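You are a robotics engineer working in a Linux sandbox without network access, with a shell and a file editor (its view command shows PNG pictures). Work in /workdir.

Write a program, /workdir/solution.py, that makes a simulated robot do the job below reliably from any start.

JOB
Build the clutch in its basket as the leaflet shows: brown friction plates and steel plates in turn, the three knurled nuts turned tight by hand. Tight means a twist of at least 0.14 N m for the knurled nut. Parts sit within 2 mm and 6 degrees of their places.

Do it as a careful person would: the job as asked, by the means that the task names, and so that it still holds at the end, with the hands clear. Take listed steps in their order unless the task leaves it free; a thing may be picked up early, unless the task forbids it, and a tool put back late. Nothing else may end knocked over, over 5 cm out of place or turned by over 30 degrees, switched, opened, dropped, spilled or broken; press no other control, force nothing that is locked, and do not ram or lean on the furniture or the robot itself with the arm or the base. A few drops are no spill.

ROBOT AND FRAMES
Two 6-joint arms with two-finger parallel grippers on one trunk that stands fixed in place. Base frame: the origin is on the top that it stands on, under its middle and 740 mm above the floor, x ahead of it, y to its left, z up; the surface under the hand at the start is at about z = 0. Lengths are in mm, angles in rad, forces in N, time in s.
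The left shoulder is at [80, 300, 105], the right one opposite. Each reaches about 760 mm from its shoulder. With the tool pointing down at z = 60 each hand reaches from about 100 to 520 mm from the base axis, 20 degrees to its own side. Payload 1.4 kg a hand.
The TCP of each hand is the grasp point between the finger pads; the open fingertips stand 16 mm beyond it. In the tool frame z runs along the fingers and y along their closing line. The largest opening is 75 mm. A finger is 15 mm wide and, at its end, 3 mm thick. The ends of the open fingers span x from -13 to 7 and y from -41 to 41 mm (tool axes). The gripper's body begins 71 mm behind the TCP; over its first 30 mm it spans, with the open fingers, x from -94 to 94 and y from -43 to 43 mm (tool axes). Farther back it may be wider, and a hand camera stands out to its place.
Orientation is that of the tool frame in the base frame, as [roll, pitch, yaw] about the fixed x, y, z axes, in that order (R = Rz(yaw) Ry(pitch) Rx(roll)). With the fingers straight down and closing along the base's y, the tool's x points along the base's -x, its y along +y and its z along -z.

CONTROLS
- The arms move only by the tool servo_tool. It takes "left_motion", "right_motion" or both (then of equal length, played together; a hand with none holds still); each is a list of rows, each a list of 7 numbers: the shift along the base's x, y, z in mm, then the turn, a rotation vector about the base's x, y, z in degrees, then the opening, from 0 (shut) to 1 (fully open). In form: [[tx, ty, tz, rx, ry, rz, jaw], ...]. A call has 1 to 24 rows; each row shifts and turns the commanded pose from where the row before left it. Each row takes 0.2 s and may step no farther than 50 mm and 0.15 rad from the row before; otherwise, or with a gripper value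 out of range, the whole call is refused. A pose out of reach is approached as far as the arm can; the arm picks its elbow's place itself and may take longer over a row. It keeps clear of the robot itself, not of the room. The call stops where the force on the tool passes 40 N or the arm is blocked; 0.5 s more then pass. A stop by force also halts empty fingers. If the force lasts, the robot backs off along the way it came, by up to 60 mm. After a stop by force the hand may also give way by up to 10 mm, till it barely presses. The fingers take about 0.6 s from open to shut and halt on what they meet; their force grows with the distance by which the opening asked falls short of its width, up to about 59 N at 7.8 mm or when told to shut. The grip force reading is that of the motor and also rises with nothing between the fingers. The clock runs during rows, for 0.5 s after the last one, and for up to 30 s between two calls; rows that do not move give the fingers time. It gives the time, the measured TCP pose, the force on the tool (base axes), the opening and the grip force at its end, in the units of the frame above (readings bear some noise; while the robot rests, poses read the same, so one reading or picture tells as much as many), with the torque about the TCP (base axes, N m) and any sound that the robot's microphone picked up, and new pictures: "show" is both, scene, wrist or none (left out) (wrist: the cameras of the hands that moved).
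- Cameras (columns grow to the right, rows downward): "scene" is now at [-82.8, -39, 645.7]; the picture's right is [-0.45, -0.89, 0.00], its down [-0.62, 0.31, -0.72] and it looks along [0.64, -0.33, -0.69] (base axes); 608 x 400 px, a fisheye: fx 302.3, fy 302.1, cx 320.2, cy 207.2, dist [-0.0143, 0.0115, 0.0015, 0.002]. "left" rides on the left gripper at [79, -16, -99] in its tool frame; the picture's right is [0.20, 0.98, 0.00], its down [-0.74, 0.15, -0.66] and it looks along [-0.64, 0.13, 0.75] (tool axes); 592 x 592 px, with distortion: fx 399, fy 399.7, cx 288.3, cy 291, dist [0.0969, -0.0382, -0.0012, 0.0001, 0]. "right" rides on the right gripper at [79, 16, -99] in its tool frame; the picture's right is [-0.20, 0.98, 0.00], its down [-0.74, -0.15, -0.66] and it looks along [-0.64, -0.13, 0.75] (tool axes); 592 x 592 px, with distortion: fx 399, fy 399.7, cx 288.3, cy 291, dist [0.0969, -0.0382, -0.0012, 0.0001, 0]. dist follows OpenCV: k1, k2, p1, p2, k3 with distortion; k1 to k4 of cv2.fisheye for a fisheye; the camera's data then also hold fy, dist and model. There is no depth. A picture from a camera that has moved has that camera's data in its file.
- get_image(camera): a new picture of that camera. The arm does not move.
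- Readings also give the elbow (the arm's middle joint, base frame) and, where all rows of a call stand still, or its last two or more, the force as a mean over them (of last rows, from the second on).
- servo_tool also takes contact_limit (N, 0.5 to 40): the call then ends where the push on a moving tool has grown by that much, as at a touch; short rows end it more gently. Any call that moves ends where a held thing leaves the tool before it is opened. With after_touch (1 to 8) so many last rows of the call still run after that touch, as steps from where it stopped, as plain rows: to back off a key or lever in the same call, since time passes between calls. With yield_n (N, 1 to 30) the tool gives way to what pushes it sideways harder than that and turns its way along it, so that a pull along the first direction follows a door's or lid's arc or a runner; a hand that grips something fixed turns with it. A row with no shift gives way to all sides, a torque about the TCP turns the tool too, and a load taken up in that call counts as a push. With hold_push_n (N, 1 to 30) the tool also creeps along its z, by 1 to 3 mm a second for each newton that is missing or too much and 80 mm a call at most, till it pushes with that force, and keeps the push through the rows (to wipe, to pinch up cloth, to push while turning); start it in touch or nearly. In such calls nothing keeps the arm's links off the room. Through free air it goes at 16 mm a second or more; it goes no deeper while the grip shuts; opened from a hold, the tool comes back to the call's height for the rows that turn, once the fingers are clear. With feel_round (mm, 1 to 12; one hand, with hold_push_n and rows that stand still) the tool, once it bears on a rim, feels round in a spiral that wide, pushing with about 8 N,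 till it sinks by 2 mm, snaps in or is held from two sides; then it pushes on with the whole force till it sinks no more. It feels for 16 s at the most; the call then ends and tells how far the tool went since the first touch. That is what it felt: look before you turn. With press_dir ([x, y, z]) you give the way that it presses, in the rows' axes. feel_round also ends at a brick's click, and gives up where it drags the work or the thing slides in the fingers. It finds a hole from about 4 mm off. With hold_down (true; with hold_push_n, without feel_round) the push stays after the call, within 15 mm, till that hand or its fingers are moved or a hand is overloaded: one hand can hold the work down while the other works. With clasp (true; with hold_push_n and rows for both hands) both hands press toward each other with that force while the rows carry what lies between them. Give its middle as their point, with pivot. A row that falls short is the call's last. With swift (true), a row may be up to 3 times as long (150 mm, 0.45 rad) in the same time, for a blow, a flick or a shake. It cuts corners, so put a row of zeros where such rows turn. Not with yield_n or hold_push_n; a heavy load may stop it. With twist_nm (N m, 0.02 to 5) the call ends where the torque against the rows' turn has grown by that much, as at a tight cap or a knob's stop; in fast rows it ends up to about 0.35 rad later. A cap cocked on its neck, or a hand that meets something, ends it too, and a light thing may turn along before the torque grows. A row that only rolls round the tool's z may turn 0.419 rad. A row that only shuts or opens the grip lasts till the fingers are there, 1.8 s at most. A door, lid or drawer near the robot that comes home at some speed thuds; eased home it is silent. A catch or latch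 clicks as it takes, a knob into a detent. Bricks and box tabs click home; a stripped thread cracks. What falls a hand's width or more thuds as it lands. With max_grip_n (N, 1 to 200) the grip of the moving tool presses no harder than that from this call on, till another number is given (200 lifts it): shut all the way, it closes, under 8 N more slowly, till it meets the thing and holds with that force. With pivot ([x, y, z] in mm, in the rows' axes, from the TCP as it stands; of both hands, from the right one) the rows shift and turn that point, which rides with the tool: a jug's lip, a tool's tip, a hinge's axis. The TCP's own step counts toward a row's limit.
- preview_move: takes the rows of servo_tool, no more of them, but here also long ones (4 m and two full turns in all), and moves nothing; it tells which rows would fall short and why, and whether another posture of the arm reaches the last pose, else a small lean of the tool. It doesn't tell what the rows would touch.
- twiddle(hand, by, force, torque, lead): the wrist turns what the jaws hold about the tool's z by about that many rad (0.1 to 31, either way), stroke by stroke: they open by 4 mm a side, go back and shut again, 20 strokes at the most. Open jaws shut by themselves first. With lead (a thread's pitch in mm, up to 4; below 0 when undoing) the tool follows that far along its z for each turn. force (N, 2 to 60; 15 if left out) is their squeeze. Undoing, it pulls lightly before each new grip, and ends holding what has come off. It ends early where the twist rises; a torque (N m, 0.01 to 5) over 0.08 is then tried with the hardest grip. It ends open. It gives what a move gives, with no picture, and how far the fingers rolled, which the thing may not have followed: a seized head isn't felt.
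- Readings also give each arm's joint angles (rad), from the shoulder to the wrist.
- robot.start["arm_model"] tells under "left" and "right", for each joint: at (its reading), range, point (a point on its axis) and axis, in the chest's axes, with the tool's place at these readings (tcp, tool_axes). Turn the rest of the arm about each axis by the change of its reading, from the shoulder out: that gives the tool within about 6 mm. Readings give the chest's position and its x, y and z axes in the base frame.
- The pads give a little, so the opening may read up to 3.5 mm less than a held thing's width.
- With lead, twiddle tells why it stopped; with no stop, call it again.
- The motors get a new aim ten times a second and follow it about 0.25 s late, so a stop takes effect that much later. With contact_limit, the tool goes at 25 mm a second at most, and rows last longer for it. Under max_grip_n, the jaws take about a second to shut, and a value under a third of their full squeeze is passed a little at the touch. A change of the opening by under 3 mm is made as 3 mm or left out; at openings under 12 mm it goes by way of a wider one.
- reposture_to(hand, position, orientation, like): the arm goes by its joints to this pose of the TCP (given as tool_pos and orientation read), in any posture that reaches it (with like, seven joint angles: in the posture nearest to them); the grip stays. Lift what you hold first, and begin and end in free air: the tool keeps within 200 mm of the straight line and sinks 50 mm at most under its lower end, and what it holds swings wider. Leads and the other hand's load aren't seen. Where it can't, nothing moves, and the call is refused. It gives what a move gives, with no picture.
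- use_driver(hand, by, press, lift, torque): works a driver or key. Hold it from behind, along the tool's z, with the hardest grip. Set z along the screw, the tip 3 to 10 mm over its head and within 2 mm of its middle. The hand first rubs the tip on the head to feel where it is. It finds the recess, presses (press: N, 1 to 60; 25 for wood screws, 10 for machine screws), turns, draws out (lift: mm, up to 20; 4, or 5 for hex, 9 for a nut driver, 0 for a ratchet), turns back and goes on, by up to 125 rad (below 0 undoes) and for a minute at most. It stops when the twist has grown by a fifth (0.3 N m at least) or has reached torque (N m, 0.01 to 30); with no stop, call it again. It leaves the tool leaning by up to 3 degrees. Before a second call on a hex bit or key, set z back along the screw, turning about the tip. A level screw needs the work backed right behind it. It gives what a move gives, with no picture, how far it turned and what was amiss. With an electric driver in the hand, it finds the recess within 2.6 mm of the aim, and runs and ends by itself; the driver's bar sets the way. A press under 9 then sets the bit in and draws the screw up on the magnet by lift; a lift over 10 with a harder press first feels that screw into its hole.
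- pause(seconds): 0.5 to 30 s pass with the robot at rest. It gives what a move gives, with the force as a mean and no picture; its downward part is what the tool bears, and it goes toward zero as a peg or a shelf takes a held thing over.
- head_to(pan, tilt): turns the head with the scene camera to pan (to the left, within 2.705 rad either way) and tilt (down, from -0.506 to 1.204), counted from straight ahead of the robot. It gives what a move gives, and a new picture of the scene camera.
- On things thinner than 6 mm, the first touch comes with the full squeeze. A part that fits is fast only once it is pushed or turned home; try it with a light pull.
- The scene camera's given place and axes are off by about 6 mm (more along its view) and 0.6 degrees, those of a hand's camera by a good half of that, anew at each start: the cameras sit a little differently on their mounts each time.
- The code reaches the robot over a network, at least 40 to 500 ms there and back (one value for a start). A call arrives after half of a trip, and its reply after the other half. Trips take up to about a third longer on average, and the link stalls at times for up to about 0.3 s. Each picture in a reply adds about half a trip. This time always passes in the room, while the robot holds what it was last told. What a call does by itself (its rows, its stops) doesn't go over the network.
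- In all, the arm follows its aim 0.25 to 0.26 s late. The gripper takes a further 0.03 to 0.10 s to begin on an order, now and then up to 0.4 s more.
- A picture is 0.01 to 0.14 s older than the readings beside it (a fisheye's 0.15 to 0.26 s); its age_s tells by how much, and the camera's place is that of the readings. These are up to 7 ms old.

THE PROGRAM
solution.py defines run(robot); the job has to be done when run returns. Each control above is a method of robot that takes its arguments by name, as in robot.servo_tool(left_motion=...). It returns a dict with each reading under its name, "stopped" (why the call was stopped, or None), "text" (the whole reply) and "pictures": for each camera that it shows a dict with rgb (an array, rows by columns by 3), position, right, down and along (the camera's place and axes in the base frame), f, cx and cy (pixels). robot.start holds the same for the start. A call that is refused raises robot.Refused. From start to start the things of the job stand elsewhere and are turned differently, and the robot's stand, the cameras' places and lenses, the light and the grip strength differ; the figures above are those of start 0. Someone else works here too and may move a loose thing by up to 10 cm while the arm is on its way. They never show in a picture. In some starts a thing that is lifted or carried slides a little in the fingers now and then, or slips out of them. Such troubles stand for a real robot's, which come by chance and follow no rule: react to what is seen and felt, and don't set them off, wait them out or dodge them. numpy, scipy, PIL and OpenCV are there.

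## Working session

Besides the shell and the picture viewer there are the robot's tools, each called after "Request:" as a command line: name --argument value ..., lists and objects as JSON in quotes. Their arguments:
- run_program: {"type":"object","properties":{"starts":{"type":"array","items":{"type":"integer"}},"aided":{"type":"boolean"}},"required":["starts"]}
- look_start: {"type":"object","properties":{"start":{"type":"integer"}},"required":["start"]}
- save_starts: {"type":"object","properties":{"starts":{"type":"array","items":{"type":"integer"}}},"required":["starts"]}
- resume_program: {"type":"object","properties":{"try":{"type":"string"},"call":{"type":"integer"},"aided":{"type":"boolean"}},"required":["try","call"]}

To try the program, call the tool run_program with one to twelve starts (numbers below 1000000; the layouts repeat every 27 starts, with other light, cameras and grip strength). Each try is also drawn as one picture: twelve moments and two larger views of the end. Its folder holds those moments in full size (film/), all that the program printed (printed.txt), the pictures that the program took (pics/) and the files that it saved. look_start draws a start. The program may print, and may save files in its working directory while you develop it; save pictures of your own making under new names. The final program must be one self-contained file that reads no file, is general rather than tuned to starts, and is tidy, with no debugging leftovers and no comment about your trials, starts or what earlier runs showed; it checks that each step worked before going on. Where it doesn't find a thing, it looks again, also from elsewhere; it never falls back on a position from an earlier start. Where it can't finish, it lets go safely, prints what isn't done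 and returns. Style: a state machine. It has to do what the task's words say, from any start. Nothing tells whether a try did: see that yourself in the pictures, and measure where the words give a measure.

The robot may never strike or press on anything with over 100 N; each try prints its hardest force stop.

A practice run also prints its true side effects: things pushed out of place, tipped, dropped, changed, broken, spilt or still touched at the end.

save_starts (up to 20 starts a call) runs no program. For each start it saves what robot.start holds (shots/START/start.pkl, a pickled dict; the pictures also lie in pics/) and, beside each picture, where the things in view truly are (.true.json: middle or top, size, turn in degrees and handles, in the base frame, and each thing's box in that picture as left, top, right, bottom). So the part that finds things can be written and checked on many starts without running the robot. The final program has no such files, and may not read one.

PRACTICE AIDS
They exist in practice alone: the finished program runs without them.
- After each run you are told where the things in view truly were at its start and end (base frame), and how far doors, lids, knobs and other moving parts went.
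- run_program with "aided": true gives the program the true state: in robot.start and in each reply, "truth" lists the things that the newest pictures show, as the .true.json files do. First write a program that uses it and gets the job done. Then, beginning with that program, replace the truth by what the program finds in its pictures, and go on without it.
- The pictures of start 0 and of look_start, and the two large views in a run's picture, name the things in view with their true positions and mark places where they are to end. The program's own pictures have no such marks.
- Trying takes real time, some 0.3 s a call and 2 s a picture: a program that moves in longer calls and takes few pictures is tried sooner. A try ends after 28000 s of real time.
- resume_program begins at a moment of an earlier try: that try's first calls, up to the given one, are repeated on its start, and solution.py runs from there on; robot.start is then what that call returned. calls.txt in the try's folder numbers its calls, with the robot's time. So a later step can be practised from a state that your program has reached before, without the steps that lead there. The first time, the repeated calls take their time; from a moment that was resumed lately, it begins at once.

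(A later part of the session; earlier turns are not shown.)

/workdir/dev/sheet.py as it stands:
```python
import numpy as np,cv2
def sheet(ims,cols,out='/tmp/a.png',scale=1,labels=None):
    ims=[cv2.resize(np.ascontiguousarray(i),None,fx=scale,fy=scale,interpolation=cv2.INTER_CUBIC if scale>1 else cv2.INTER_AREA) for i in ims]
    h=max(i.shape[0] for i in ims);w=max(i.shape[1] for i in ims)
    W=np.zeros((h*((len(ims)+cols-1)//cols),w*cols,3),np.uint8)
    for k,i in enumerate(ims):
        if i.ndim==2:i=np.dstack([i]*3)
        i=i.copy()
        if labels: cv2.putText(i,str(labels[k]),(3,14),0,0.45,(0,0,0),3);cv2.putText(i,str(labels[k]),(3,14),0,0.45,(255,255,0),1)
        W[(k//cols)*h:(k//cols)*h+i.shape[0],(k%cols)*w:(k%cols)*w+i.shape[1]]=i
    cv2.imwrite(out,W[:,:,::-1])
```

```bash
cd /workdir && cat src/h_job.py
```

```text
# ---------------------------------------------------------------- the job

@dataclass
class Step:
    """One part's place in the clutch. The heights are those of the part's underside."""
    kind: Kind
    at: np.ndarray
    floor: float                # where it rests in the end
    rim: float                  # where it first meets something
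    release: tuple              # the lowest and the highest at which it may be let go
    slack: tuple                # how far aside and how far short of its aim it may stop, and still be in

    def pose(self, basket, height=None):
        return basket @ pose(None, (*self.at[:2], (height or self.floor) + self.kind.half))

    def goal(self, basket):
        low, high = self.release
        return Goal(self.pose(basket, low), self.rim - low, STUD_TOP + 12 - low, high - low, seat=True)


def leaflet_steps():
    middle, steps, z = np.zeros(2), [], STACK_FLOOR
    for kind in [FRICTION, STEEL] * 3 + [FRICTION]:
        steps.append(Step(kind, middle, z, 62, (59.5, 65), (1.8, 3.5)))
        z += 2 * kind.half
    steps.append(Step(PRESSURE, middle, z, STUD_TOP, (z, z + 12), (2.5, 7)))
    steps.append(Step(BEARING, middle, z + 15, z + 20, (z + 15, z + 18.5), (1.8, 2)))
    steps.append(Step(PIN, middle, z + 16, z + 25, (z + 16, z + 21), (1.8, 3)))
    steps += [Step(SPRING, post, z + 6, STUD_TOP, (z + 6, z + 20), (4, 11)) for post in POSTS]
    steps += [Step(RETAINER, post, z + 34, STUD_TOP, (z + 34, z + 39), (2.5, 4)) for post in POSTS]
    steps += [Step(NUT, post, z + 38.3, STUD_TOP, (STUD_TOP - 1.7,) * 2, (1.3, 2)) for post in POSTS]
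    return steps


PARKED = np.array([-1.7, 0.05, 1.5, 1.45, pi / 2, 0.0])
DETOUR = 30.0                   # what it costs to put a part down and take it anew
ASIDE = (0, 0, 0.9, -0.9, 0, 1.6, -1.6)   # shifts to try in turn where a small part doesn't go in
PRESS = 5.0                     # how far the soft arm is sent into a part that it draws along
PATIENCE = 90                   # how many setbacks a step may take
TIGHT = 0.14                    # N m
HARDEST = 200                   # the grip force that stands for no limit
NUT_FREE = 36.0                 # the opening at which the fingers turn freely round a nut


class Job:
    """The state machine. Each state does its part and returns the next state, or None at the end."""

    def __init__(self, robot):
        self.robot, self.world = robot, World(robot)
        self.todo = leaflet_steps()
        self.arm = self.world.right
        self.part = self.plan = self.stroke = None
        self.outlooks, self.rounds, self.setbacks = {}, 0, 0
        self.mishaps = Trouble, robot.Refused, LinAlgError, QhullError, cv2.error

    def run(self):
        state = self.prepare
        while state and self.setbacks < PATIENCE:
            try:
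                state = state()
            except self.mishaps as trouble:
                print('Trouble:', trouble)
                state, self.setbacks = self.recover, self.setbacks + 1
                if self.part:
                    self.part.tries += 1
        with suppress(*self.mishaps):
            self.finish()
        left = [step.kind for step in self.todo]
        if left:
            print('Not done:', ', '.join('%d x %s' % (left.count(kind), kind.name) for kind in dict.fromkeys(left)))

    # -- moves that the states share

    def travel(self, arm, q):
        world = self.world
        load = (world.load.kind, world.held) if world.load else None
        arm.follow(Space(world.solids(arm)).route(arm, q, load))
        if arm.cut_short:
            if 'would meet' in arm.cut_short:
                arm.refused += [arm.q] + [q] * bool(apart(q, arm.q) < 120)
            raise Trouble('the %s arm did not get through: %s' % (arm.hand, arm.cut_short))

    def rise(self, arm, height):
        """Lifts the hand straight out of its work."""
        q = arm.angles(arm.aim)
        arm.follow([raised(arm, q, h) for h in np.linspace(0, height, 4)[1:]], step=14)

    def engage(self, arm):
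        """Parks the other arm, and lets this one learn its errors on the basket if it hasn't yet."""
        for other in self.world.arms:
            if other is not arm and norm(other.q - PARKED) > 0.3:
                self.travel(other, PARKED)
        self.arm = arm
        if arm.calibrated:
            return
        for distance, rolls in ((330, (0, 40, -40)), (250, (70, 45)), (250, (-70, -45)), (380, (20, -20))):
            if (distance < 350 or not arm.calibrated) and self.turn_to(arm, 40 * UP, [distance], rolls):
                self.world.look(arm)
        if not arm.calibrated:
            raise Trouble('the %s hand does not see the basket' % arm.hand)

    def turn_to(self, arm, p, distances, rolls):
        """Brings a hand's camera to where it sees p; tells whether there is such a place."""
        space, arm.jaw = Space(self.world.solids(arm)), OPEN
        for q in islice(viewpoints(arm, space, p, distances, rolls, 15 if arm.calibrated else 35), 2):
            with suppress(NoWay):
                self.travel(arm, q)
                return True
        return False

    def scan(self, arm, least=3):
        """Looks at the largest stretch of bench that has not been seen; tells whether there was one."""
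        world, arm.jaw = self.world, OPEN
        wanted = ~world.seen & world.likely(self.rounds)
        if arm not in self.outlooks:
            self.outlooks[arm] = outlooks(arm, Space(world.solids(arm)), CELLS[wanted], self.rounds)
        choices = self.outlooks[arm]
        gains = [covered(arm, q, CELLS[wanted]).sum() for q in choices]
        if not choices or max(gains) < least:
            return False
        best = np.argmax([gain / (1 + 0.3 * norm(q - arm.q)) for gain, q in zip(gains, choices)])
        self.engage(arm)
        with suppress(NoWay):
            self.travel(arm, choices.pop(best))
            world.perceive(arm)
        return True

    def miss(self, part, radius):
        """A part is not where it was thought to be, and has to be looked for."""
        self.world.forget(part, radius)
        self.outlooks, self.setbacks = {}, self.setbacks + 1
        return self.choose

    def sight(self):
        """Looks at the part in the hand and at what lies under it."""
        view = self.world.look(self.arm)
        if not self.holding() or not self.world.weigh(view, self.arm):
            raise Trouble('the %s is not in the fingers as it should be' % self.part.kind.name)
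        return view

    def holding(self):
        return -5 < self.arm.width - self.plan.grip.width < 4

    # -- planning

    def goals(self, arm, part):
        """Where a part may go next."""
        world, step = self.world, self.todo[0]
        due = part.kind is step.kind and not any(p is not part and in_clutch(p) for p in world.loose())
        goals = [step.goal(world.fixture.basket)] if due and (arm is world.right or part.kind is not NUT) else []
        goals += world.spots(arm, part, np.eye(3), DETOUR * (1 + part.moves) * due)
        if part.kind in SMALL and 40 < tilt(part.T) < (140 if part.kind.either_way else 181):
            for heading in (pi, pi / 2, -pi / 2):
                goals += world.spots(arm, part, rz(heading) @ ry(pi / 2), DETOUR * (3 + part.moves))[:1]
        if part.kind in (PIN, NUT) and tilt(part.T) > 140:
            goals += world.spots(arm, part, rx(pi), DETOUR * (5 + part.moves))[:1]
        return goals

    def plan_for(self, part, *ignored):
        world, best = self.world, None
        for arm in world.arms:
            extra = 0 if arm is self.arm else 4
            bound = (best.cost if best else np.inf) - extra - 6 * (arm is world.left)
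            if bound > 0 and norm((part.p - arm.base())[:2]) < 760:
                plan = make_plan(arm, part, self.goals(arm, part), world.solids(arm, part, *ignored), bound)
                if plan:
                    plan.cost += extra + 6 * (arm is world.left)
                    best = plan
        return best

    def topmost(self, part):
        """The part that has to be moved first in order to get at this one."""
        passed = [part]
        while True:
            above = [p for p in self.world.loose() if p not in passed and lies_on(p, passed[-1])]
            if not above:
                return passed[-1]
            passed.append(max(above, key=lambda p: p.p[2]))

    # -- states

    def prepare(self):
        world = self.world
        world.find_bench()
        for arm in world.arms:
            if not world.find_mount(arm, self.robot.start['pictures'][arm.hand]):
                self.travel(arm, folded(0))
                world.find_mount(arm, arm.play([], 0, show='wrist')['pictures'][arm.hand])
        self.engage(world.right)
        return self.survey

    def survey(self):
        return self.survey if self.scan(self.world.right, 30) else self.choose

    def search(self):
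        """Looks on for a part that is missing; in the end all over again, from other sides and farther out."""
        world = self.world
        if not any(self.scan(arm) for arm in sorted(world.arms, key=lambda arm: arm is not self.arm)):
            self.rounds, self.outlooks, world.seen[:] = self.rounds + 1, {}, False
            world.ghosts = []
            if self.rounds > 5:
                print('No', self.todo[0].kind.name, 'is to be found')
                return None
        return self.choose

    def choose(self):
        world = self.world
        if not self.todo:
            return None
        parts = [p for p in world.loose() if in_clutch(p)] or world.loose(self.todo[0].kind)
        if not parts:
            return self.search

        def effort(part):
            reach = norm((part.p - world.right.base())[:2])
            return 200 * part.tries + 400 * (self.topmost(part) is not part) + abs(reach - 330) + 3 * tilt(part.T) % 540

        self.part = self.topmost(min(parts, key=effort))
        if self.part.tries >= 4:
            world.ghosts.append(self.part)
            return self.miss(self.part, 0)
        return self.inspect

    def inspect(self):
        """Looks at the part from near by, till the way to take it is settled."""
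        world, part, seen = self.world, self.part, []
        self.plan = self.plan_for(part) if part.sure > 1 else None
        while len(seen) < 6 and seen[-3:] != [False] * 3:
            if self.plan:
                arm, grip = self.plan.arm, self.plan.grip
                self.engage(arm)
                arm.jaw, q = grip.loose, arm.solve(self.plan.take @ inv(grip.held), -0.05)
                self.travel(arm, raised(arm, q, HOVER))
            else:
                arm = min(world.arms, key=lambda a: norm((part.p - a.base())[:2]) - 200 * (a is world.right))
                self.engage(arm)
                sides = np.roll([(0, 60, -60, 110, -110), (30, 90, 105, -20, -45), (-30, -90, -105, 20, 45)], -part.tries - len(seen), 0)
                if not any(self.turn_to(arm, part.p, (180, 205, 235, 300), rolls) for rolls in sides):
                    raise Trouble('the %s cannot be looked at' % part.kind.name)
            view, had_plan = world.perceive(arm), self.plan
            seen.append(part.view is view.given)
            if part not in world.parts:
                break
            seat = self.todo[0].pose(world.fixture.basket)
            if part.kind is NUT is self.todo[0].kind and part.tries < 3 and sits(part, seat, 7):
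                return self.run_down
            if part.kind is self.todo[0].kind and sits(part, seat):
                return self.check
            if self.topmost(part) is not part:
                return self.choose
            if had_plan and any(seen[-2:]) and renew(self.plan, part, world.solids(arm, part)):
                return self.grasp
            self.plan = self.plan_for(part) if seen[-1] else None
            if seen[-1] and not self.plan and not had_plan:
                return self.make_room
        if part in world.parts and any(seen):
            raise Trouble('the %s does not show well enough' % part.kind.name)
        return self.miss(part, 150)

    def make_room(self):
        """Where the fingers can't get at a part, moves a neighbour aside or draws the part itself away."""
        part = self.part
        gaps = {p: norm((p.p - part.p)[:2]) - p.kind.radius - part.kind.radius for p in self.world.loose() if p is not part}
        near = sorted((p for p in gaps if gaps[p] < 60 and p.moves < 2), key=gaps.get)
        for k, other in enumerate(near):
            if (part.tries > 1 or self.plan_for(part, *near[:k + 1])) and self.plan_for(self.topmost(other)):
                self.part = self.topmost(other)
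                part.tries += 1
                return self.inspect
        return self.rake

    def rake(self):
        """Draws a part toward the nearer arm with the fingertips."""
        world, part = self.world, self.part
        arm = min(world.arms, key=lambda a: norm((part.p - a.base())[:2]))
        stroke = None if in_clutch(part) else raking(arm, part, world.solids(arm, part))
        if not stroke:
            raise Trouble('there is no way to take the %s' % part.kind.name)
        first, last, way = stroke
        self.engage(arm)
        q, arm.jaw = arm.solve(first, -0.05), 0.0
        self.travel(arm, raised(arm, q, HOVER))
        arm.follow([raised(arm, q, 14)], step=12)
        arm.settle(arm.tool(raised(arm, q, 14)), 2, 3, 2)
        arm.follow([raised(arm, q, -PRESS)], step=6)
        arm.glide(lifted(last, -PRESS), step=6)
        self.rise(arm, HOVER)
        part.T, part.sure, self.setbacks = pose(None, way) @ part.T, 0.0, self.setbacks + 1
        world.seen[norm((CELLS - part.p)[:, :2], axis=1) < 150], self.outlooks = False, {}
        return self.inspect

    def grasp(self):
        world, arm, part, grip = self.world, self.arm, self.part, self.plan.grip
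        tool = self.plan.take @ inv(grip.held)
        q = arm.solve(tool, -0.05)
        part.barred.append(tool)
        top = apply(part.T, part.kind.shape.skin(2))[:, 2].max() - apply(tool, 16 * UP)[2]
        above = raised(arm, q, np.clip(top, 0, 20) + 6)
        arm.follow([above], step=13)
        arm.settle(arm.tool(above), 1.5, 3, 2)
        arm.follow([raised(arm, q, h) for h in (4, -1 - grip.sink)], step=7)
        if not arm.cut_short:
            arm.settle(lifted(tool, -grip.sink), 2, 1, 2)
        if arm.cut_short or norm(gap(tool, arm.tool())[:3]) > 3.5:
            raise Trouble('the fingers did not get round the %s' % part.kind.name)
        arm.grip(grip.squeeze, max_grip_n=HARDEST)
        if not self.holding():
            arm.grip(grip.loose)
            raise Trouble('the fingers missed the %s' % part.kind.name)
        world.load, world.held = part, grip.held.copy()
        world.held[::2, 3] = (inv(arm.tool()) @ self.plan.take)[::2, 3]
        self.rise(arm, max(HOVER, STUD_TOP + 15 - part.p[2] + part.kind.half) if in_clutch(part) else HOVER)
        self.sight()
        part.barred = []
        return self.carry

    def carry(self):
        """Brings the part over the best place for it, as it lies in the fingers."""
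        world, arm, part, plan = self.world, self.arm, self.part, self.plan
        plan.grip = Grip(world.held, plan.grip.width, plan.grip.loose)
        options = []
        for goal in self.goals(arm, part) + world.spots(arm, part, DOWN @ world.held[:3, :3], 7 * DETOUR):
            cost = goal.cost + slant_cost(part.kind, plan.grip, goal) + 100 * (goal.seat and part.balked)
            if cost < min([option[0] for option in options] + [np.inf]):
                more, put = best_put(arm, part.kind, plan.grip, goal, Space(world.solids(arm), goal.T[:3, 3]))
                options.append((cost + more, goal, put))
        cost, plan.goal, plan.put = min(options + [(np.inf, None, None)], key=lambda option: option[0])
        if cost == np.inf:
            raise Trouble('there is no place for the %s' % part.kind.name)
        height = plan.goal.hover - (plan.put - plan.goal.T)[2, 3]
        self.travel(arm, raised(arm, arm.solve(plan.put @ inv(world.held)), height))
        return self.insert if plan.goal.seat else self.put_down

    def put_down(self):
        world, arm, part, put = self.world, self.arm, self.part, self.plan.put
        if not self.holding():
            raise Trouble('the %s has left the fingers' % part.kind.name)
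        world.weigh(world.look(arm), arm)
        q = arm.solve(put @ inv(world.held), -0.05)
        if q is None:
            raise Trouble('the %s has slid in the fingers' % part.kind.name)
        arm.follow([raised(arm, q, h) for h in (28, 12, 4, -3)], step=10)
        self.let_go(HOVER)
        part.T, part.sure, part.moves, part.tries, part.balked = put, 1.1, part.moves + 1, 0, False
        self.setbacks += 1
        world.perceive(arm)
        return self.choose

    def let_go(self, height):
        self.arm.grip(self.plan.grip.loose)
        self.world.load = None
        self.rise(self.arm, height)

    def insert(self):
        """Lines the part up by sight just over its place, and lowers it till it is in."""
        world, arm, part, plan, step = self.world, self.arm, self.part, self.plan, self.todo[0]
        above = max(plan.goal.entry - (plan.put - plan.goal.T)[2, 3], 0) + 3
        put, dropped = inv(world.fixture.basket) @ plan.put, part.kind in (FRICTION, STEEL)

        def tool(height):
            T = lifted(world.fixture.basket @ put, height) @ inv(world.held)
            return pose(None, aside * T[:3, 0] * [1, 1, 0]) @ T

        def lower(*heights, **options):
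            if norm(gap(plan.grip.held, world.held) / np.repeat([4.5, 0.15], 3)) > 1:
                raise Trouble('the %s has slid in the fingers' % part.kind.name)
            arm.glide(*map(tool, heights), **options)

        self.sight()
        for aside in np.roll(ASIDE, -part.tries)[:5] * (part.kind in SMALL):
            lower(above + 5, above)
            self.sight()
            lower(above - 1, above - 3, -1.5 if dropped else -3, step=5)
            if dropped and not self.holding():
                break
            self.sight()
            off = gap(tool(0) @ world.held, part.T)
            if norm(off[:2]) < step.slack[0] and off[2] < step.slack[1]:
                break
            self.rise(arm, above + 10 - off[2])
        else:
            part.balked = True
            raise Trouble('the %s does not go into its place' % part.kind.name)
        if part.kind is NUT:
            return self.start_thread
        self.let_go(STUD_TOP + 12 - step.release[0] - (part.kind.half if part.kind in SMALL else 0))
        return self.check

    def start_thread(self):
        """Turns the nut onto its thread with the grip that has brought it, and tries it with a light pull."""
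        world, arm, part = self.world, self.arm, self.part
        arm.play(screwing(arm, arm.tool(arm.angles(arm.aim)) @ world.held, world.held), 0, twist_nm=0.2)
        tool, nut = arm.tool(), arm.tool() @ world.held
        arm.glide(lifted(tool, 8), step=4)
        self.sight()
        if part.p[2] - NUT.half > STUD_TOP + 1:
            part.balked = part.tries > 3
            raise Trouble('the nut has not taken its thread')
        arm.glide(tool)
        part.T = nut
        arm.grip(NUT_FREE)
        world.load = None
        self.rise(arm, 10)
        return self.run_down

    def stroke_path(self, height, step):
        return self.stroke.path(self.todo[0].pose(self.world.fixture.basket, height)[:3, 3], step)

    def wind_back(self, height, force=None):
        """Turns the open fingers back round the nut for a new stroke, and shuts them on it if a force is given."""
        arm, path = self.arm, self.stroke_path(height, 0.28)
        arm.play([q for q in path[::-1] if q[5] < arm.q[5] - 0.05] or path[:1], swift=True)
        if force:
            arm.grip(0, max_grip_n=force)
            if abs(arm.width - 2 * NUT.radius) > 4:
                arm.grip(NUT_FREE, max_grip_n=HARDEST)
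                raise Trouble('the fingers missed the nut')

    def spin(self, height):
        """Gives the nut a light, quick stroke; tells how far it has gone down, and whether it has met something."""
        arm = self.arm
        self.wind_back(height, 18)
        roll = arm.q[5]
        arm.play(self.stroke_path(height, 0.3)[1:], 0, swift=True, twist_nm=0.08)
        stopped, turned = arm.cut_short, arm.q[5] - roll
        arm.grip(NUT_FREE, max_grip_n=HARDEST)
        if stopped and 'torque' not in stopped:
            raise Trouble('the nut could not be turned')
        return PITCH * turned / (2 * pi), bool(stopped)

    def twists(self, height, force=None):
        """Makes a stroke in short steps, and gives the twist at the wrist after each."""
        self.wind_back(height, force)
        for q in self.stroke_path(height, 0.125)[1:]:
            self.arm.play([q], 0)
            if self.arm.cut_short:
                self.arm.grip(NUT_FREE)
                raise Trouble('the nut could not be turned')
            yield self.arm.twist

    def nut_height(self, height):
        """Sees how high the nut, thought to be at a height, stands on its stud."""
        world, part, step = self.world, self.part, self.todo[0]
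        part.T = step.pose(world.fixture.basket, height)
        view = world.look(self.arm)
        fit = refit(view, part, spread(1, 2, 0.7, 1))
        part.T = view.ranged(fit.T, part.p, spread(0.3, 3, 0, 0))
        if fit.score < 0.33 or not sits(part, step.pose(world.fixture.basket), 8):
            raise Trouble('the nut is not to be seen on its stud')
        return part.p[2] - NUT.half

    def run_down(self):
        """Turns the nut down with light, long strokes till it meets its retainer."""
        world, arm, step = self.world, self.world.right, self.todo[0]
        height = self.part.p[2] - NUT.half
        self.engage(arm)
        self.stroke, arm.jaw = Stroke(arm, step.pose(world.fixture.basket, height)[:3, 3]), NUT_FREE
        q = min(self.stroke_path(height, 0.1), key=lambda q: abs(q[5] - arm.q[5]))
        if norm(gap(arm.tool(q), arm.tool())[:2]) > 12:
            self.travel(arm, raised(arm, q, 25))
        arm.glide(lifted(arm.tool(q), 6), arm.tool(q))
        height, idle = self.nut_height(height), 0
        while idle < 3:
            gone, stopped = 0.0, False
            for _ in range(8):
                if not stopped and gone < np.clip(height - step.floor + 0.5, 1, 2.6):
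                    down, stopped = self.spin(height - gone)
                    gone += down
            before, height = height, self.nut_height(height - gone)
            if height < step.floor + 1.5 and (stopped or before - height < 0.4):
                return self.tighten
            idle += before - height < 0.4
        raise Trouble('the nut does not run down its stud')

    def tighten(self):
        """Turns the nut on with the hardest grip, till the fingers slip on it with well over the twist that is asked."""
        height, borne, tight = self.part.p[2] - NUT.half, [], False
        friction = np.mean(list(islice(self.twists(height), 8)))
        while not tight and len(borne) < 120:
            for twist in self.twists(height, HARDEST):
                borne.append(twist - friction)
                tight = len(borne) >= 14 and np.mean(borne[-8:]) > 1.25 * TIGHT
                if tight:
                    break
            self.arm.grip(NUT_FREE)
        if not tight:
            raise Trouble('the nut does not get tight')
        self.rise(self.arm, 25)
        return self.done

    def check(self):
        """Sees whether the part sits in its place; if not, it counts as loose again."""
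        world, arm, part, step = self.world, self.arm, self.part, self.todo[0]
        views, poses = [], []
        for rolls in (None, (0, 30, -30), (70, -70, 45, -45)):
            part.T = step.pose(world.fixture.basket)
            if rolls and not self.turn_to(arm, part.p, [190], rolls):
                continue
            view = world.look(arm)
            seat = step.pose(world.fixture.basket)
            world.seated(view, part, seat)
            if part.score > FOUND + 0.05 and sits(part, seat):
                if part.kind is NUT:
                    print('Not done: a nut is on its stud, but has not been felt to be tight')
                return self.done
            views, poses = views + [view], poses + [part.T] * bool(part.score > FOUND)
        if not world.locate(part, views, poses):
            self.miss(part, 300)
        raise Trouble('the %s does not sit in its place' % part.kind.name)

    def done(self):
        self.part.built, self.part, self.setbacks = True, None, 0
        self.todo.pop(0)
        return self.choose

    def recover(self):
        """Gets the hand clear. A part that is still in it goes on its way; one that has left it is looked for."""
        world, arm = self.world, self.arm
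        if not world.furniture or arm.mount is None:
            return self.prepare
        part, tool = world.load, arm.tool()
        over_basket, holds = norm(tool[:2, 3]) < 75, part and self.holding()
        lowest = (tool @ world.held)[2, 3] - part.kind.half if holds else tool[2, 3] - 16
        if lowest < (STUD_TOP + 8 if over_basket else 35):
            self.rise(arm, STUD_TOP + 14 - lowest if over_basket else HOVER)
        if not part:
            return self.choose
        if holds and self.holding():
            part.balked |= not world.weigh(world.look(arm), arm)
            return self.carry
        world.load, part.T = None, tool @ world.held
        if norm(part.p[:2]) < 140 and part.kind is self.todo[0].kind and part.kind is not NUT:
            return self.check
        self.miss(part, 250)
        return self.survey

    def finish(self):
        """Puts down what is still held, and takes the hand away."""
        world, arm = self.world, self.arm
        if world.load:
            world.load.balked = True
            with suppress(*self.mishaps):
                self.carry()
            skin, floor = apply(arm.tool() @ world.held, world.load.kind.shape.skin(2)), world.floor(world.load)
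            under = floor[cKDTree(skin[:, :2]).query(floor[:, :2])[0] < 4, 2]
            with suppress(*self.mishaps):
                arm.glide(lifted(arm.tool(), max(under, default=0) - skin[:, 2].min()))
            self.let_go(HOVER)
        if world.furniture:
            self.travel(arm, folded(arm.q[0]))


def run(robot):
    Job(robot).run()
```

```bash
cd /workdir && cat /tmp/s1.py; cat dev/lg.sh; cat dev/replay.py; cat dev/m_drop.py; for r in 299 302 303 307 310; do echo == $r; grep -n -E "DROP|locate|Trouble|Not done" runs/026_start$r/printed.txt | cut -c1-230 | tail -12; done
```

```text
import sys,time; sys.path.insert(0,'/workdir/dev')
from replay import *
run='025_start198'
job,n,rb=load(run,161,'check');w=job.world;p=job.part;views=[];arm=w.right
for k in range(n+1,166):
    rb.last=reply(run,k);rb.n=k
    if rb.last.get('pictures'): views.append(w.look(arm))
    else: arm.read(rb.last)
t=time.process_time();print(w.locate(p,views,[]),pp(p),p.score,'%.1fs'%(time.process_time()-t))
for kind in (STEEL,PRESSURE,RETAINER,PIN,BEARING):
    p.kind=kind;t=time.process_time();print(w.locate(p,views,[]),pp(p),p.score,'%.1fs'%(time.process_time()-t))
#!/bin/bash
# lg.sh run [from call] [to call]
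awk -v a=${2:-0} -v b=${3:-99999} '/^#/{n=substr($1,2)+0} n>=a&&n<=b' /workdir/runs/$1/log.txt | grep -v " kit " | sed -E 's/^#([0-9]+) t[0-9]+ c[0-9]+ +/\1 /; s/ +/ /g' | grep -v "perceive . + - ~ $" | cut -c1-${W:-210}
"""Replays a run from a snapshot up to a call, open loop, with the current code: job,view,arm = at(run, call)"""
import sys,glob,pickle; sys.path.insert(0,'/workdir/dev')
import soldev as S; from soldev import *
from sheet import sheet
_C={}
def calls(run):
    if run not in _C:
        f=open(f'/workdir/runs/{run}/calls.pkl','rb');L=[]
        while True:
            try: L.append(pickle.load(f))
            except Exception: break
        _C.clear();_C[run]=L
    return _C[run]
def reply(run,i):
    r=dict(calls(run)[i][2])
    if r.get('pictures'): r['pictures']={k:{**v,'rgb':cv2.imdecode(v['rgb'],1) if v['rgb'].ndim<3 else v['rgb']} for k,v in r['pictures'].items()}
    return r
class R:
    n=0;last={};start={};Refused=KeyError
    def servo_tool(s,**k): return s.last
def load(run,i,name=''):
    rb=R();S._L.update(robot=rb,path='/tmp/x.txt',keep=True,snap=False)
    f=max(f for f in glob.glob(f'/workdir/runs/{run}/snap/*{name}.pkl') if int(f.split('/')[-1][:4])<i)
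    return restore(f),int(f.split('/')[-1][:4]),rb
def at(run,i,name=''):
    """state from the last snapshot before call i; arms' errors followed through the pictures in between"""
    job,n,rb=load(run,i,name);w=job.world;view=None
    for k in range(n+1,i+1):
        nm,kw,r=calls(run)[k]
        if not isinstance(r,dict) or nm!='servo_tool': continue
        arm=w.right if 'right_motion' in kw else w.left;rb.last=reply(run,k);rb.n=k
        if r.get('pictures'): view=w.look(arm)
        else: arm.read(rb.last)
    return job,view,arm
def truth(run,i):
    r0=calls(run)[0][2];out=[]
    K=next((inv(pose(rz(radians(b['yaw']+90)),(*b['centre'][:2],0))) for c in calls(run) if isinstance(c[2],dict) for b in c[2].get('truth') or [] if 'basket' in b['name']))
    return [(S._SH[t['name']],apply(K,t['centre']),t['tilt'],t['foot_top_z']) for t in calls(run)[i][2].get('truth') or [] if t['name'] in S._SH]
def run(robot):
    robot = _L['robot'] = Proxy(robot); log('start', startno())
    rng = np.random.default_rng(startno()); insert = Job.insert; tested = set()
    def dropping(job):
        n = len(job.todo); arm = job.arm
        if n in tested or rng.uniform() > (.45 if job.part.kind in (FRICTION, STEEL) else .8 if job.part.kind in (PRESSURE, BEARING, PIN) else .3):
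            tested.add(n); return insert(job)
        tested.add(n); a = rng.uniform(0, 2 * pi); d = rng.choice([3, 6, 10, 18, 30, 45, 65]) * np.array([cos(a), sin(a), 0])
        try: arm.glide(pose(None, d) @ arm.tool())
        except Trouble: pass
        arm.grip(job.plan.grip.loose if job.plan.grip.squeeze else job.plan.grip.width + 14); log('DROP', SHORT[job.part.kind], d)
        raise Trouble('test release')
    dropping.__name__ = 'insert'; Job.insert = dropping
    wrap(World, 'locate', None, lambda r, c, w, p, v, ps_: log('   locate', r, '%.2f' % p.score, pp(p), true_of(p)))
    search = Job.search
    Job.search = lambda j: search(j) if j.rounds < 2 else None
    guarded(Job(robot), limit=2000)
== 299
3:Not done: 2 x friction plate, 1 x steel plate, 1 x pressure plate, 1 x release bearing, 1 x lifter pin, 3 x spring, 3 x spring retainer, 3 x knurled nut
== 302
5:Not done: 2 x friction plate, 1 x steel plate, 1 x pressure plate, 1 x release bearing, 1 x lifter pin, 3 x spring, 3 x spring retainer, 3 x knurled nut
== 303
9:Not done: 4 x friction plate, 3 x steel plate, 1 x pressure plate, 1 x release bearing, 1 x lifter pin, 3 x spring, 3 x spring retainer, 3 x knurled nut
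== 307
3:Not done: 1 x friction plate, 1 x pressure plate, 1 x release bearing, 1 x lifter pin, 3 x spring, 3 x spring retainer, 3 x knurled nut
== 310
7:Not done: 1 x steel plate, 1 x friction plate, 1 x pressure plate, 1 x release bearing, 1 x lifter pin, 3 x spring, 3 x spring retainer, 3 x knurled nut
```

```bash
cd /workdir && cat src/c_vision.py; cat dev/trace.py
```

```text
# ---------------------------------------------------------------- pictures and edge fits

@dataclass
class Fit:
    T: np.ndarray
    score: float = 0.0          # how much of the outline lies on edges of the picture
    count: int = 0              # edge points in sight
    info: np.ndarray = None     # what the picture tells of the pose (an inverse covariance)


class View:
    """A picture, its lens, its camera's pose T, and the known solids that may stand in front of things."""

    def __init__(self, picture):
        self.rgb = np.ascontiguousarray(picture['rgb'])
        u, _, vt = np.linalg.svd(np.array([picture['right'], picture['down'], picture['along']], float).T)
        self.given = self.T = pose(u @ vt, picture['position'])
        self.focal = np.array([picture['f'], picture.get('fy', picture['f'])])
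        self.centre = np.array([picture['cx'], picture['cy']])
        self.dist = np.array(picture['dist'], float)
        self.fisheye = picture['model'] == 'fisheye'
        self.soft = cv2.GaussianBlur(22 * np.sqrt(self.rgb.astype(np.float32) + 12), (0, 0), 0.7)
        self.solids, self.cache = [], {}

    @property
    def eye(self):
        return self.T[:3, 3]

    def shrunk(self, factor):
        """A coarser copy, with nothing standing in front of things."""
        view = copy(self)
        view.rgb, view.soft = (cv2.resize(image, None, fx=1 / factor, fy=1 / factor, interpolation=cv2.INTER_AREA)
                               for image in (self.rgb, self.soft))
        view.focal, view.centre, view.solids, view.cache = self.focal / factor, (self.centre + 0.5) / factor - 0.5, [], {}
        return view

    def project(self, P):
        X, k = (np.asarray(P, float) - self.eye) @ self.T[:3, :3], self.dist
        if self.fisheye:
            r = np.hypot(X[..., 0], X[..., 1]) + 1e-9
            t = np.arctan2(r, X[..., 2])
            scale = t * np.polyval([k[3], k[2], k[1], k[0], 1], t * t) / r
            return X[..., :2] * scale[..., None] * self.focal + self.centre
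        z = np.maximum(X[..., 2], 1e-3)
        x, y = X[..., 0] / z, X[..., 1] / z
        r2 = np.minimum(x * x + y * y, 1.6)
        g = 1 + r2 * (k[0] + r2 * (k[1] + r2 * k[4]))
        return np.stack([x * g + 2 * k[2] * x * y + k[3] * (r2 + 2 * x * x),
                         y * g + 2 * k[3] * x * y + k[2] * (r2 + 2 * y * y)], -1) * self.focal + self.centre

    def rays(self, uv):
        uv = np.asarray(uv, float)
        lens = np.array([[self.focal[0], 0, self.centre[0]], [0, self.focal[1], self.centre[1]], [0, 0, 1]])
        undistort = cv2.fisheye.undistortPoints if self.fisheye else cv2.undistortPoints
        flat = undistort(uv.reshape(-1, 1, 2), lens, self.dist).reshape(uv.shape)
        return unit(np.concatenate([flat, np.ones(flat.shape[:-1] + (1,))], -1)) @ self.T[:3, :3].T

    def ground(self, uv, z):
        """Where the pixels' rays meet the height z."""
        d = self.rays(uv)
        return self.eye + d * ((z - self.eye[2]) / np.minimum(d[..., 2], -1e-3))[..., None]

    def scale(self, p):
        """Pixels to a millimetre at p."""
        return self.focal[0] / norm(p - self.eye)

    def framed(self, uv, border=3):
        return np.all((uv > border) & (uv < np.array(self.rgb.shape[1::-1]) - 1 - border), axis=-1)

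    def behind(self, shape, T, P, grow=0.5):
        """Which points a solid hides."""
        centre, radius = shape.size()
        back = inv(T)
        eye, Q = apply(back, self.eye), apply(back, P)
        rays = unit(Q - eye)
        hidden = (centre - eye) @ (centre - eye) - (rays @ (centre - eye)) ** 2 < (radius + grow) ** 2
        if hidden.any():
            hidden[hidden] = shape.hides(eye, Q[hidden], grow)
        return hidden

    def shows(self, P, but=None):
        """Which points are in the picture, with no known solid (but those of one owner) in front of them."""
        seen = self.framed(self.project(P))
        if not seen.any():
            return seen
        middle = P[seen].mean(0)
        line, width = middle - self.eye, norm(P[seen] - middle, axis=1).max()
        for owner, shape, T in self.solids:
            centre, radius = shape.size()
            offset = apply(T, centre) - self.eye
            apart = norm(offset - line * np.clip(offset @ line / (line @ line), 0, 1))
            if owner is not but and apart < radius + width:
                seen[seen] = ~self.behind(shape, T, P[seen])
        return seen

    def edges(self, shape, T, but=None):
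        """The shape's edge points that are in sight, and their tangents, in its own frame."""
        eye = apply(inv(T), self.eye)
        P, D = shape.outline(eye)
        keep = norm(np.cross(unit(P - eye), D), axis=1) > 0.3
        keep[keep] = ~shape.hides(eye, P[keep])
        keep[keep] = self.shows(apply(T, P[keep]), but)
        return P[keep], D[keep]

    def trace(self, P, D):
        """Pixels and picture normals of edge points."""
        uv = self.project(P)
        return uv, unit(self.project(P + 0.2 * D) - uv)[:, ::-1] * [1, -1]

    def steps(self, uv, normal, reach):
        """The strongest changes of colour along each normal: their offsets and weights."""
        s = np.arange(-reach - 0.5, reach + 0.6, 0.5)
        line, along = uv[:, None] + s[:, None] * normal[:, None], 1.2 * normal[:, None, ::-1] * [1, -1]
        a, b, c = (sample(self.soft, line + k * along) for k in (-1, 0, 1))
        mean = (a + b + c) / 3
        g = np.maximum(norm(mean[:, 2:] - mean[:, :-2], axis=-1) - norm(c - a, axis=-1)[:, 1:-1] / 2.4, 0)
        left, mid, right = g[:, :-2], g[:, 1:-1], g[:, 2:]
        peak = np.where((mid > left) & (mid >= right) & (mid > 3), mid, 0)
        at = s[2:-2] + 0.25 * (left - right) / np.minimum(left - 2 * mid + right, -1e-6) * (peak > 0)
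        best = np.argsort(-peak, 1)[:, :4]
        peak = np.take_along_axis(peak, best, 1)
        return np.take_along_axis(at, best, 1), peak / (peak + 12)

    def fit(self, shape, T, cov, prior=None, sigmas=(4, 2.5, 1.5, 1, 0.7), but=None):
        """Draws the shape from T onto the picture's edges; cov is how far it may be from the prior pose."""
        prior, stiffness = T if prior is None else prior, inv(cov)
        for k, sigma in enumerate(sigmas):
            if k % 2 == 0:
                P, D = self.edges(shape, T, but)
            if len(P) < 8:
                return Fit(T)
            X = apply(T, P)
            uv, normal = self.trace(X, D @ T[:3, :3].T)
            at, strength = self.steps(uv, normal, int(2.5 * sigma + 2))
            G = np.stack([((self.project(X + 0.01 * e) - uv) * normal).sum(1) * 100 for e in np.eye(3)], 1)
            J, off, d = np.c_[G, np.cross(X - T[:3, 3], G)], gap(prior, T), np.zeros(6)
            for _ in range(8):
                pull = strength * np.exp(-0.5 * ((at - (J @ d)[:, None]) / sigma) ** 2)
                total = pull.sum(1)
                found = total / (total + 0.25)
                weight = found / (2 * sigma ** 2)
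                info = J.T @ (J * weight[:, None])
                d = np.linalg.solve(info + stiffness,
                                    J.T @ (weight * (pull * at).sum(1) / (total + 1e-9)) - stiffness @ off)
            T = nudge(T, d)
        return Fit(T, found.mean(), len(P), info)

    def ranged(self, T, prior, cov):
        """A small thing's size tells its distance poorly: slides its pose along the line of sight toward a prior place."""
        ray = unit(T[:3, 3] - self.eye)
        pull = ray @ inv(cov[:3, :3])
        return pose(None, ray * (pull @ (prior - T[:3, 3])) / (pull @ ray + 1 / 16)) @ T

    def grain(self):
        """The edges' directions as doubled angles, weighted by how clear the edges are."""
        if 'grain' not in self.cache:
            gx, gy = cv2.Sobel(self.soft, -1, 1, 0) / 8, cv2.Sobel(self.soft, -1, 0, 1) / 8
            xx, yy, xy = (gx * gx).sum(2), (gy * gy).sum(2), (gx * gy).sum(2)
            m = np.sqrt(xx + yy) + 1e-6
            weight = (m > 2) / ((m + 8) * m)
            self.cache['grain'] = cv2.GaussianBlur(np.dstack([(xx - yy) * weight, 2 * xy * weight]), (0, 0), 1.5)
        return self.cache['grain']

    def slide(self, shape, T, reach, but=None, level=False):
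        """Slides the shape across the picture, by up to reach pixels, to where its outline matches best.

        It swings about the eye, or with level it keeps its height and its turn.
        """
        P, D = self.edges(shape, T, but)
        if len(P) < 8:
            return Fit(T)
        uv, n = self.trace(apply(T, P), D @ T[:3, :3].T)
        pixel = uv.round().astype(int)
        (x0, y0), (x1, y1) = pixel.min(0), pixel.max(0) + 1
        template = np.zeros((y1 - y0, x1 - x0, 2), np.float32)
        np.add.at(template, (pixel[:, 1] - y0, pixel[:, 0] - x0),
                  np.c_[n[:, 0] ** 2 - n[:, 1] ** 2, 2 * n[:, 0] * n[:, 1]])
        padded = cv2.copyMakeBorder(self.grain(), *[reach] * 4, cv2.BORDER_CONSTANT)
        match = cv2.matchTemplate(padded[y0:y1 + 2 * reach, x0:x1 + 2 * reach], template, cv2.TM_CCORR) / len(P)
        _, score, _, place = cv2.minMaxLoc(match)
        if level:
            return Fit(pose(T[:3, :3], self.ground(self.project(T[:3, 3]) + place - reach, T[2, 3])), score, len(P))
        turn = swing(*self.rays([uv.mean(0), uv.mean(0) + place - reach]))
        return Fit(pose(turn, self.eye - turn @ self.eye) @ T, score, len(P))

    def search(self, shape, guesses, cov, reach, but=None, level=False):
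        """The best fit from several guesses."""
        slid = sorted((self.slide(shape, T, reach, but, level) for T in guesses), key=lambda f: -f.score)
        return max((self.fit(shape, f.T, cov, but=but) for f in slid[:4]), key=lambda f: f.score)


def sample(image, uv):
    uv = np.asarray(uv, np.float32)
    grid = uv if uv.ndim == 3 else uv[None]
    values = cv2.remap(image, grid[..., 0], grid[..., 1], cv2.INTER_LINEAR, borderMode=cv2.BORDER_REPLICATE)
    return values if uv.ndim == 3 else values[0]


class Fixture:
    """The basket with its base, the stands and the racks, fitted as one. The basket can turn on its base."""

    def __init__(self):
        self.basket = pose()

    @property
    def members(self):
        return [(BASKET, self.basket)] + FIXED

    def outline(self, eye):
        points, tangents = [], []
        for shape, T in self.members:
            own_eye = apply(inv(T), eye)
            P, D = shape.outline(own_eye)
            keep = ~shape.hides(own_eye, P)
            points.append(apply(T, P[keep]))
            tangents.append(D[keep] @ T[:3, :3].T)
        return np.vstack(points), np.vstack(tangents)

    def hides(self, eye, P):
        return (norm(P[:, :2], axis=1) > 66) & BASKET.hides(eye, P)
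import sys as _sys, resource as _res, traceback as _tb
_L = {'f': None, 'robot': None}
def log(*a):
    if _L['f'] is None: _L['f'] = open(_L.get('path', 'log.txt'), 'w')
    r = _L['robot']; print('#%d t%.0f c%.0f' % (r.n, r.last.get('clock', 0), _tm.process_time()), *a, file=_L['f'], flush=True)
_seen = {}
def print(*a, **k):
    import builtins
    if 'file' not in k and a and isinstance(a[0], str) and a[0] == 'Trouble:':
        key = str(a[1])[:40]; _seen[key] = _seen.get(key, 0) + 1
        if _seen[key] > 1: return
        a = ('T:', str(a[1])[:70])
    builtins.print(*a, **k)
SHORT = {FRICTION: 'F', STEEL: 'S', PRESSURE: 'PP', BEARING: 'bear', PIN: 'pin', SPRING: 'spr', RETAINER: 'ret', NUT: 'nut', None: '-'}
def ps(T): return '(%.1f,%.1f,%.1f t%.0f y%.0f)' % (*T[:3, 3], tilt(T), np.degrees(np.arctan2(T[1, 0], T[0, 0])))
def pp(p): return SHORT[p.kind] + ps(p.T) + 's%.1f' % p.sure
def gs(d): return '[%.1f %.1f %.1f|%.1f %.1f %.1f]' % (*d[:3], *np.degrees(d[3:]))
def wrap(cls, name, before=None, after=None):
    f = getattr(cls, name) if cls else globals()[name]
    def g(*a, **k):
        c = before(*a, **k) if before else None
        r = f(*a, **k)
        if after: after(r, c, *a, **k)
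        return r
    g.__name__ = name
    if cls: setattr(cls, name, g)
    else: globals()[name] = g
def _state(name):
    def b(job):
        log('==', name, pp(job.part) + true_of(job.part) if job.part and name in ('inspect', 'grasp', 'make_room', 'rake') else '', 'todo%d' % len(job.todo) if name == 'choose' else '')
        if name in ('choose', 'run_down', 'insert', 'check', 'recover') and _L.get('snap', True): snapshot(job, name)
    wrap(Job, name, b)
for _n in 'prepare search choose inspect make_room rake grasp carry put_down insert start_thread run_down tighten check recover finish'.split(): _state(_n)
_CONST = {**{SHORT[k]: k for k in PLATES + SMALL}, **{n: globals()[n] for n in 'WALL BINS POLE LEAFLET ARM_PLATE'.split()}}
class _P(_pk.Pickler):
    def persistent_id(s, o):
        if isinstance(o, Proxy) or o is _L['robot']: return 'robot'
        for k, v in _CONST.items():
            if o is v: return k
        if type(o).__module__ == __name__ and isinstance(o, type): return 'cls:' + o.__name__
        if o is _mk: return 'cls:_mk'
    def reducer_override(s, o):
        if type(o).__name__ in ('Job', 'Fixture', 'World', 'Arm', 'Part', 'Step', 'Plan', 'Grip', 'Goal', 'Stroke'): return _mk, (type(o).__name__,), o.__dict__
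        return NotImplemented
def _mk(n): return object.__new__(globals()[n])
class _U(_pk.Unpickler):
    def persistent_load(s, k): return _L['robot'] if k == 'robot' else globals()[k[4:]] if k.startswith('cls:') else _CONST[k]
def snapshot(job, name):
    try: _snapshot(job, name)
    except Exception as e: log('snapshot failed', e)
def _snapshot(job, name):
    o, m, job.outlooks, job.mishaps = job.outlooks, job.mishaps, {}, None
    _os.makedirs('snap', exist_ok=True)
    try:
        with open('snap/%04d_%s.pkl' % (job.robot.n, name), 'wb') as f: _P(f).dump(job)
    finally: job.outlooks, job.mishaps = o, m
def restore(path):
    job = _U(open(path, 'rb')).load(); job.mishaps = Trouble, _L['robot'].Refused, LinAlgError, QhullError, cv2.error; n = len(job.todo); job.todo = job.todo if _L.get('keep') else leaflet_steps()[-n:]; return job
def _kit(r, c, w, view, arm, cov):
    m = view.ground(view.centre * [1, .7], 20); d = apply(r.T, m) - m
    log('   kit %.2f n%d shift %.1f %.1f %.1f' % (r.score, r.count, *d))
wrap(World, 'fixture_in', None, _kit)
def _perc(r, c, w, arm):
    new = [p for p in w.parts if p not in c]; gone = [p for p in c if p not in w.parts]
    moved = [pp(p) for p in c if p in w.parts and norm(p.p - c[p][:3, 3]) > 2]
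    log('   perceive', arm.hand[0], '+', ' '.join(map(pp, new)), '-', ' '.join(map(pp, gone)), '~', ' '.join(moved))
wrap(World, 'perceive', lambda w, arm: {p: p.T for p in w.parts}, _perc)
wrap(World, 'weigh', lambda w, v, a: w.held, lambda r, c, w, v, a: log('   weigh', r, '%.2f' % _L.get('rate', 0), gs(gap(c, w.held)), 'part', ps(w.load.T), 'w%.1f' % a.width, 'F', a.force, true_of(w.load)))
wrap(None, 'refit', None, lambda r, c, *a, **k: _L.__setitem__('rate', r.score))
wrap(World, 'seated', None, lambda r, c, w, v, p, seat: log('   seated', SHORT[p.kind], '%.2f n0' % p.score, ps(p.T), 'off', gs(gap(seat, p.T)), true_of(p), 'turn %.1f' % np.degrees(gap(pose(), w.fixture.basket)[5])))
def _plan(r, c, job, part, *ign):
    log('   plan' + '-' * len(ign), pp(part), None if not r else '%s cost %.1f slant %.0f w%.0f held %s q %s -> %s %s' % (r.arm.hand[0], r.cost, r.grip.slant, r.grip.width, r.grip.held[:3, 3], r.arm.solve(r.take @ inv(r.grip.held), -.1), 'seat' if r.goal.seat else 'spot', ps(r.put)))
wrap(Job, 'plan_for', None, _plan)
wrap(None, 'raking', None, lambda r, c, arm, p, s: log('   raking', r and (ps(r[0]), ps(r[1]), arm.solve(r[0], -.1))))
wrap(Arm, 'grip', None, lambda r, c, a, w, **k: (w != NUT_FREE and k.get('max_grip_n', 200) == 200) and log('   grip %.0f -> %.1f tool %s' % (w, a.width, ps(a.tool()))))
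wrap(Arm, 'play', None, lambda r, c, a, *x, **k: a.cut_short and log('   CUT', a.cut_short))
wrap(Job, 'spin', None, lambda r, c, j, *a, **k: log('   stroke', np.round(a, 2), 'deg %.0f' % (r[0] * 360), r[1], 'tw %.2f' % _L.get('tw', 0), _L.get('F'), _L.get('err')))
def _tw(r, c, a, *x, **k):
    if 'twist_nm' in k: _L.update(tw=a.twist, F=a.force, err=gs(gap(a.reading, a.chain(x[0][-1])[1])) if x[0] else '')
wrap(Arm, 'play', None, _tw)
wrap(Job, 'nut_height', None, lambda r, c, j, h: log('   nut_height %.1f -> %.1f' % (h, r), '%.2f' % _L.get('rate', 0), ps(j.part.T), true_of(j.part), 'turn %.1f' % np.degrees(gap(pose(), j.world.fixture.basket)[5])))
def _tr(self, *a): Exception.__init__(self, *a); log('!! TROUBLE', *a)
Trouble.__init__ = _tr
def which(robot):
    key = np.array(robot.start['pictures']['scene']['position']) if 'scene' in robot.start['pictures'] else np.zeros(3)
    m = _pk.load(open('/workdir/dev/startkeys.pkl', 'rb'))
    return next((s for s, k in m.items() if norm(k - key) < .01), None)
def summary(job):
    log('parts', ' '.join(map(pp, job.world.parts)))
    print('calls', job.robot.n, 'cpu %.0f' % _tm.process_time(), 'MB', _res.getrusage(0).ru_maxrss // 1024, 'todo', len(job.todo), 'troubles', list(_seen.values()))
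_SH = {'friction plate': 'F', 'steel clutch plate': 'S', 'clutch spring': 'spr', 'release bearing': 'bear', 'lifter pin': 'pin', 'knurled nut': 'nut', 'pressure plate': 'PP', 'spring retainer': 'ret'}
def startno(): return int(_os.getcwd().split('start')[-1].split('_')[0].split('/')[0])
def true_of(part):
    t = _L['robot'].last.get('truth')
    if not t: return ''
    if 'K' not in _L and _L['robot'].start.get('truth'): t = _L['robot'].start['truth'] + t
    t = t['things'] if isinstance(t, dict) else t
    b = next((x for x in t if 'basket' in x['name']), None)
    if b: _L['K'] = inv(pose(rz(radians(b['yaw'] + 90)), (*b['centre'][:2], 0)))
    if 'K' not in _L: return ''
    c = [(apply(_L['K'], x['centre']), x) for x in t if _SH.get(x['name']) == SHORT[part.kind]]
    if not c: return 'TRUE none'
    p, x = min(c, key=lambda c: norm(c[0] - part.p))
    return 'TRUE(%.1f,%.1f,%.1f t%s y%.0f z%s)' % (*p, x['tilt'], x['yaw'] + np.degrees(np.arctan2(_L['K'][1, 0], _L['K'][0, 0])), x['foot_top_z'])
def text(r): return ' '.join(str(r['text']).split())[:420]
def guarded(job, state=None, limit=3000):
    choose = Job.choose
    Job.choose = lambda j: choose(j) if j.robot.last['clock'] < limit else None
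    if state: Job.prepare = getattr(Job, state)
    try: job.run()
    except Exception: log(_tb.format_exc()); print(_tb.format_exc()[-400:])
    summary(job)

_twists = Job.twists
def _tws(job, height, force=None):
    seen = []
    try:
        for t in _twists(job, height, force): seen.append(t); yield t
    finally: log('   twists', force, 'mean %.3f last8 %.3f' % (np.mean(seen), np.mean(seen[-8:])), np.array(seen), 'g', _L['robot'].last['right_grip_force'], _L['robot'].last.get('sound', ''))
Job.twists = _tws
```

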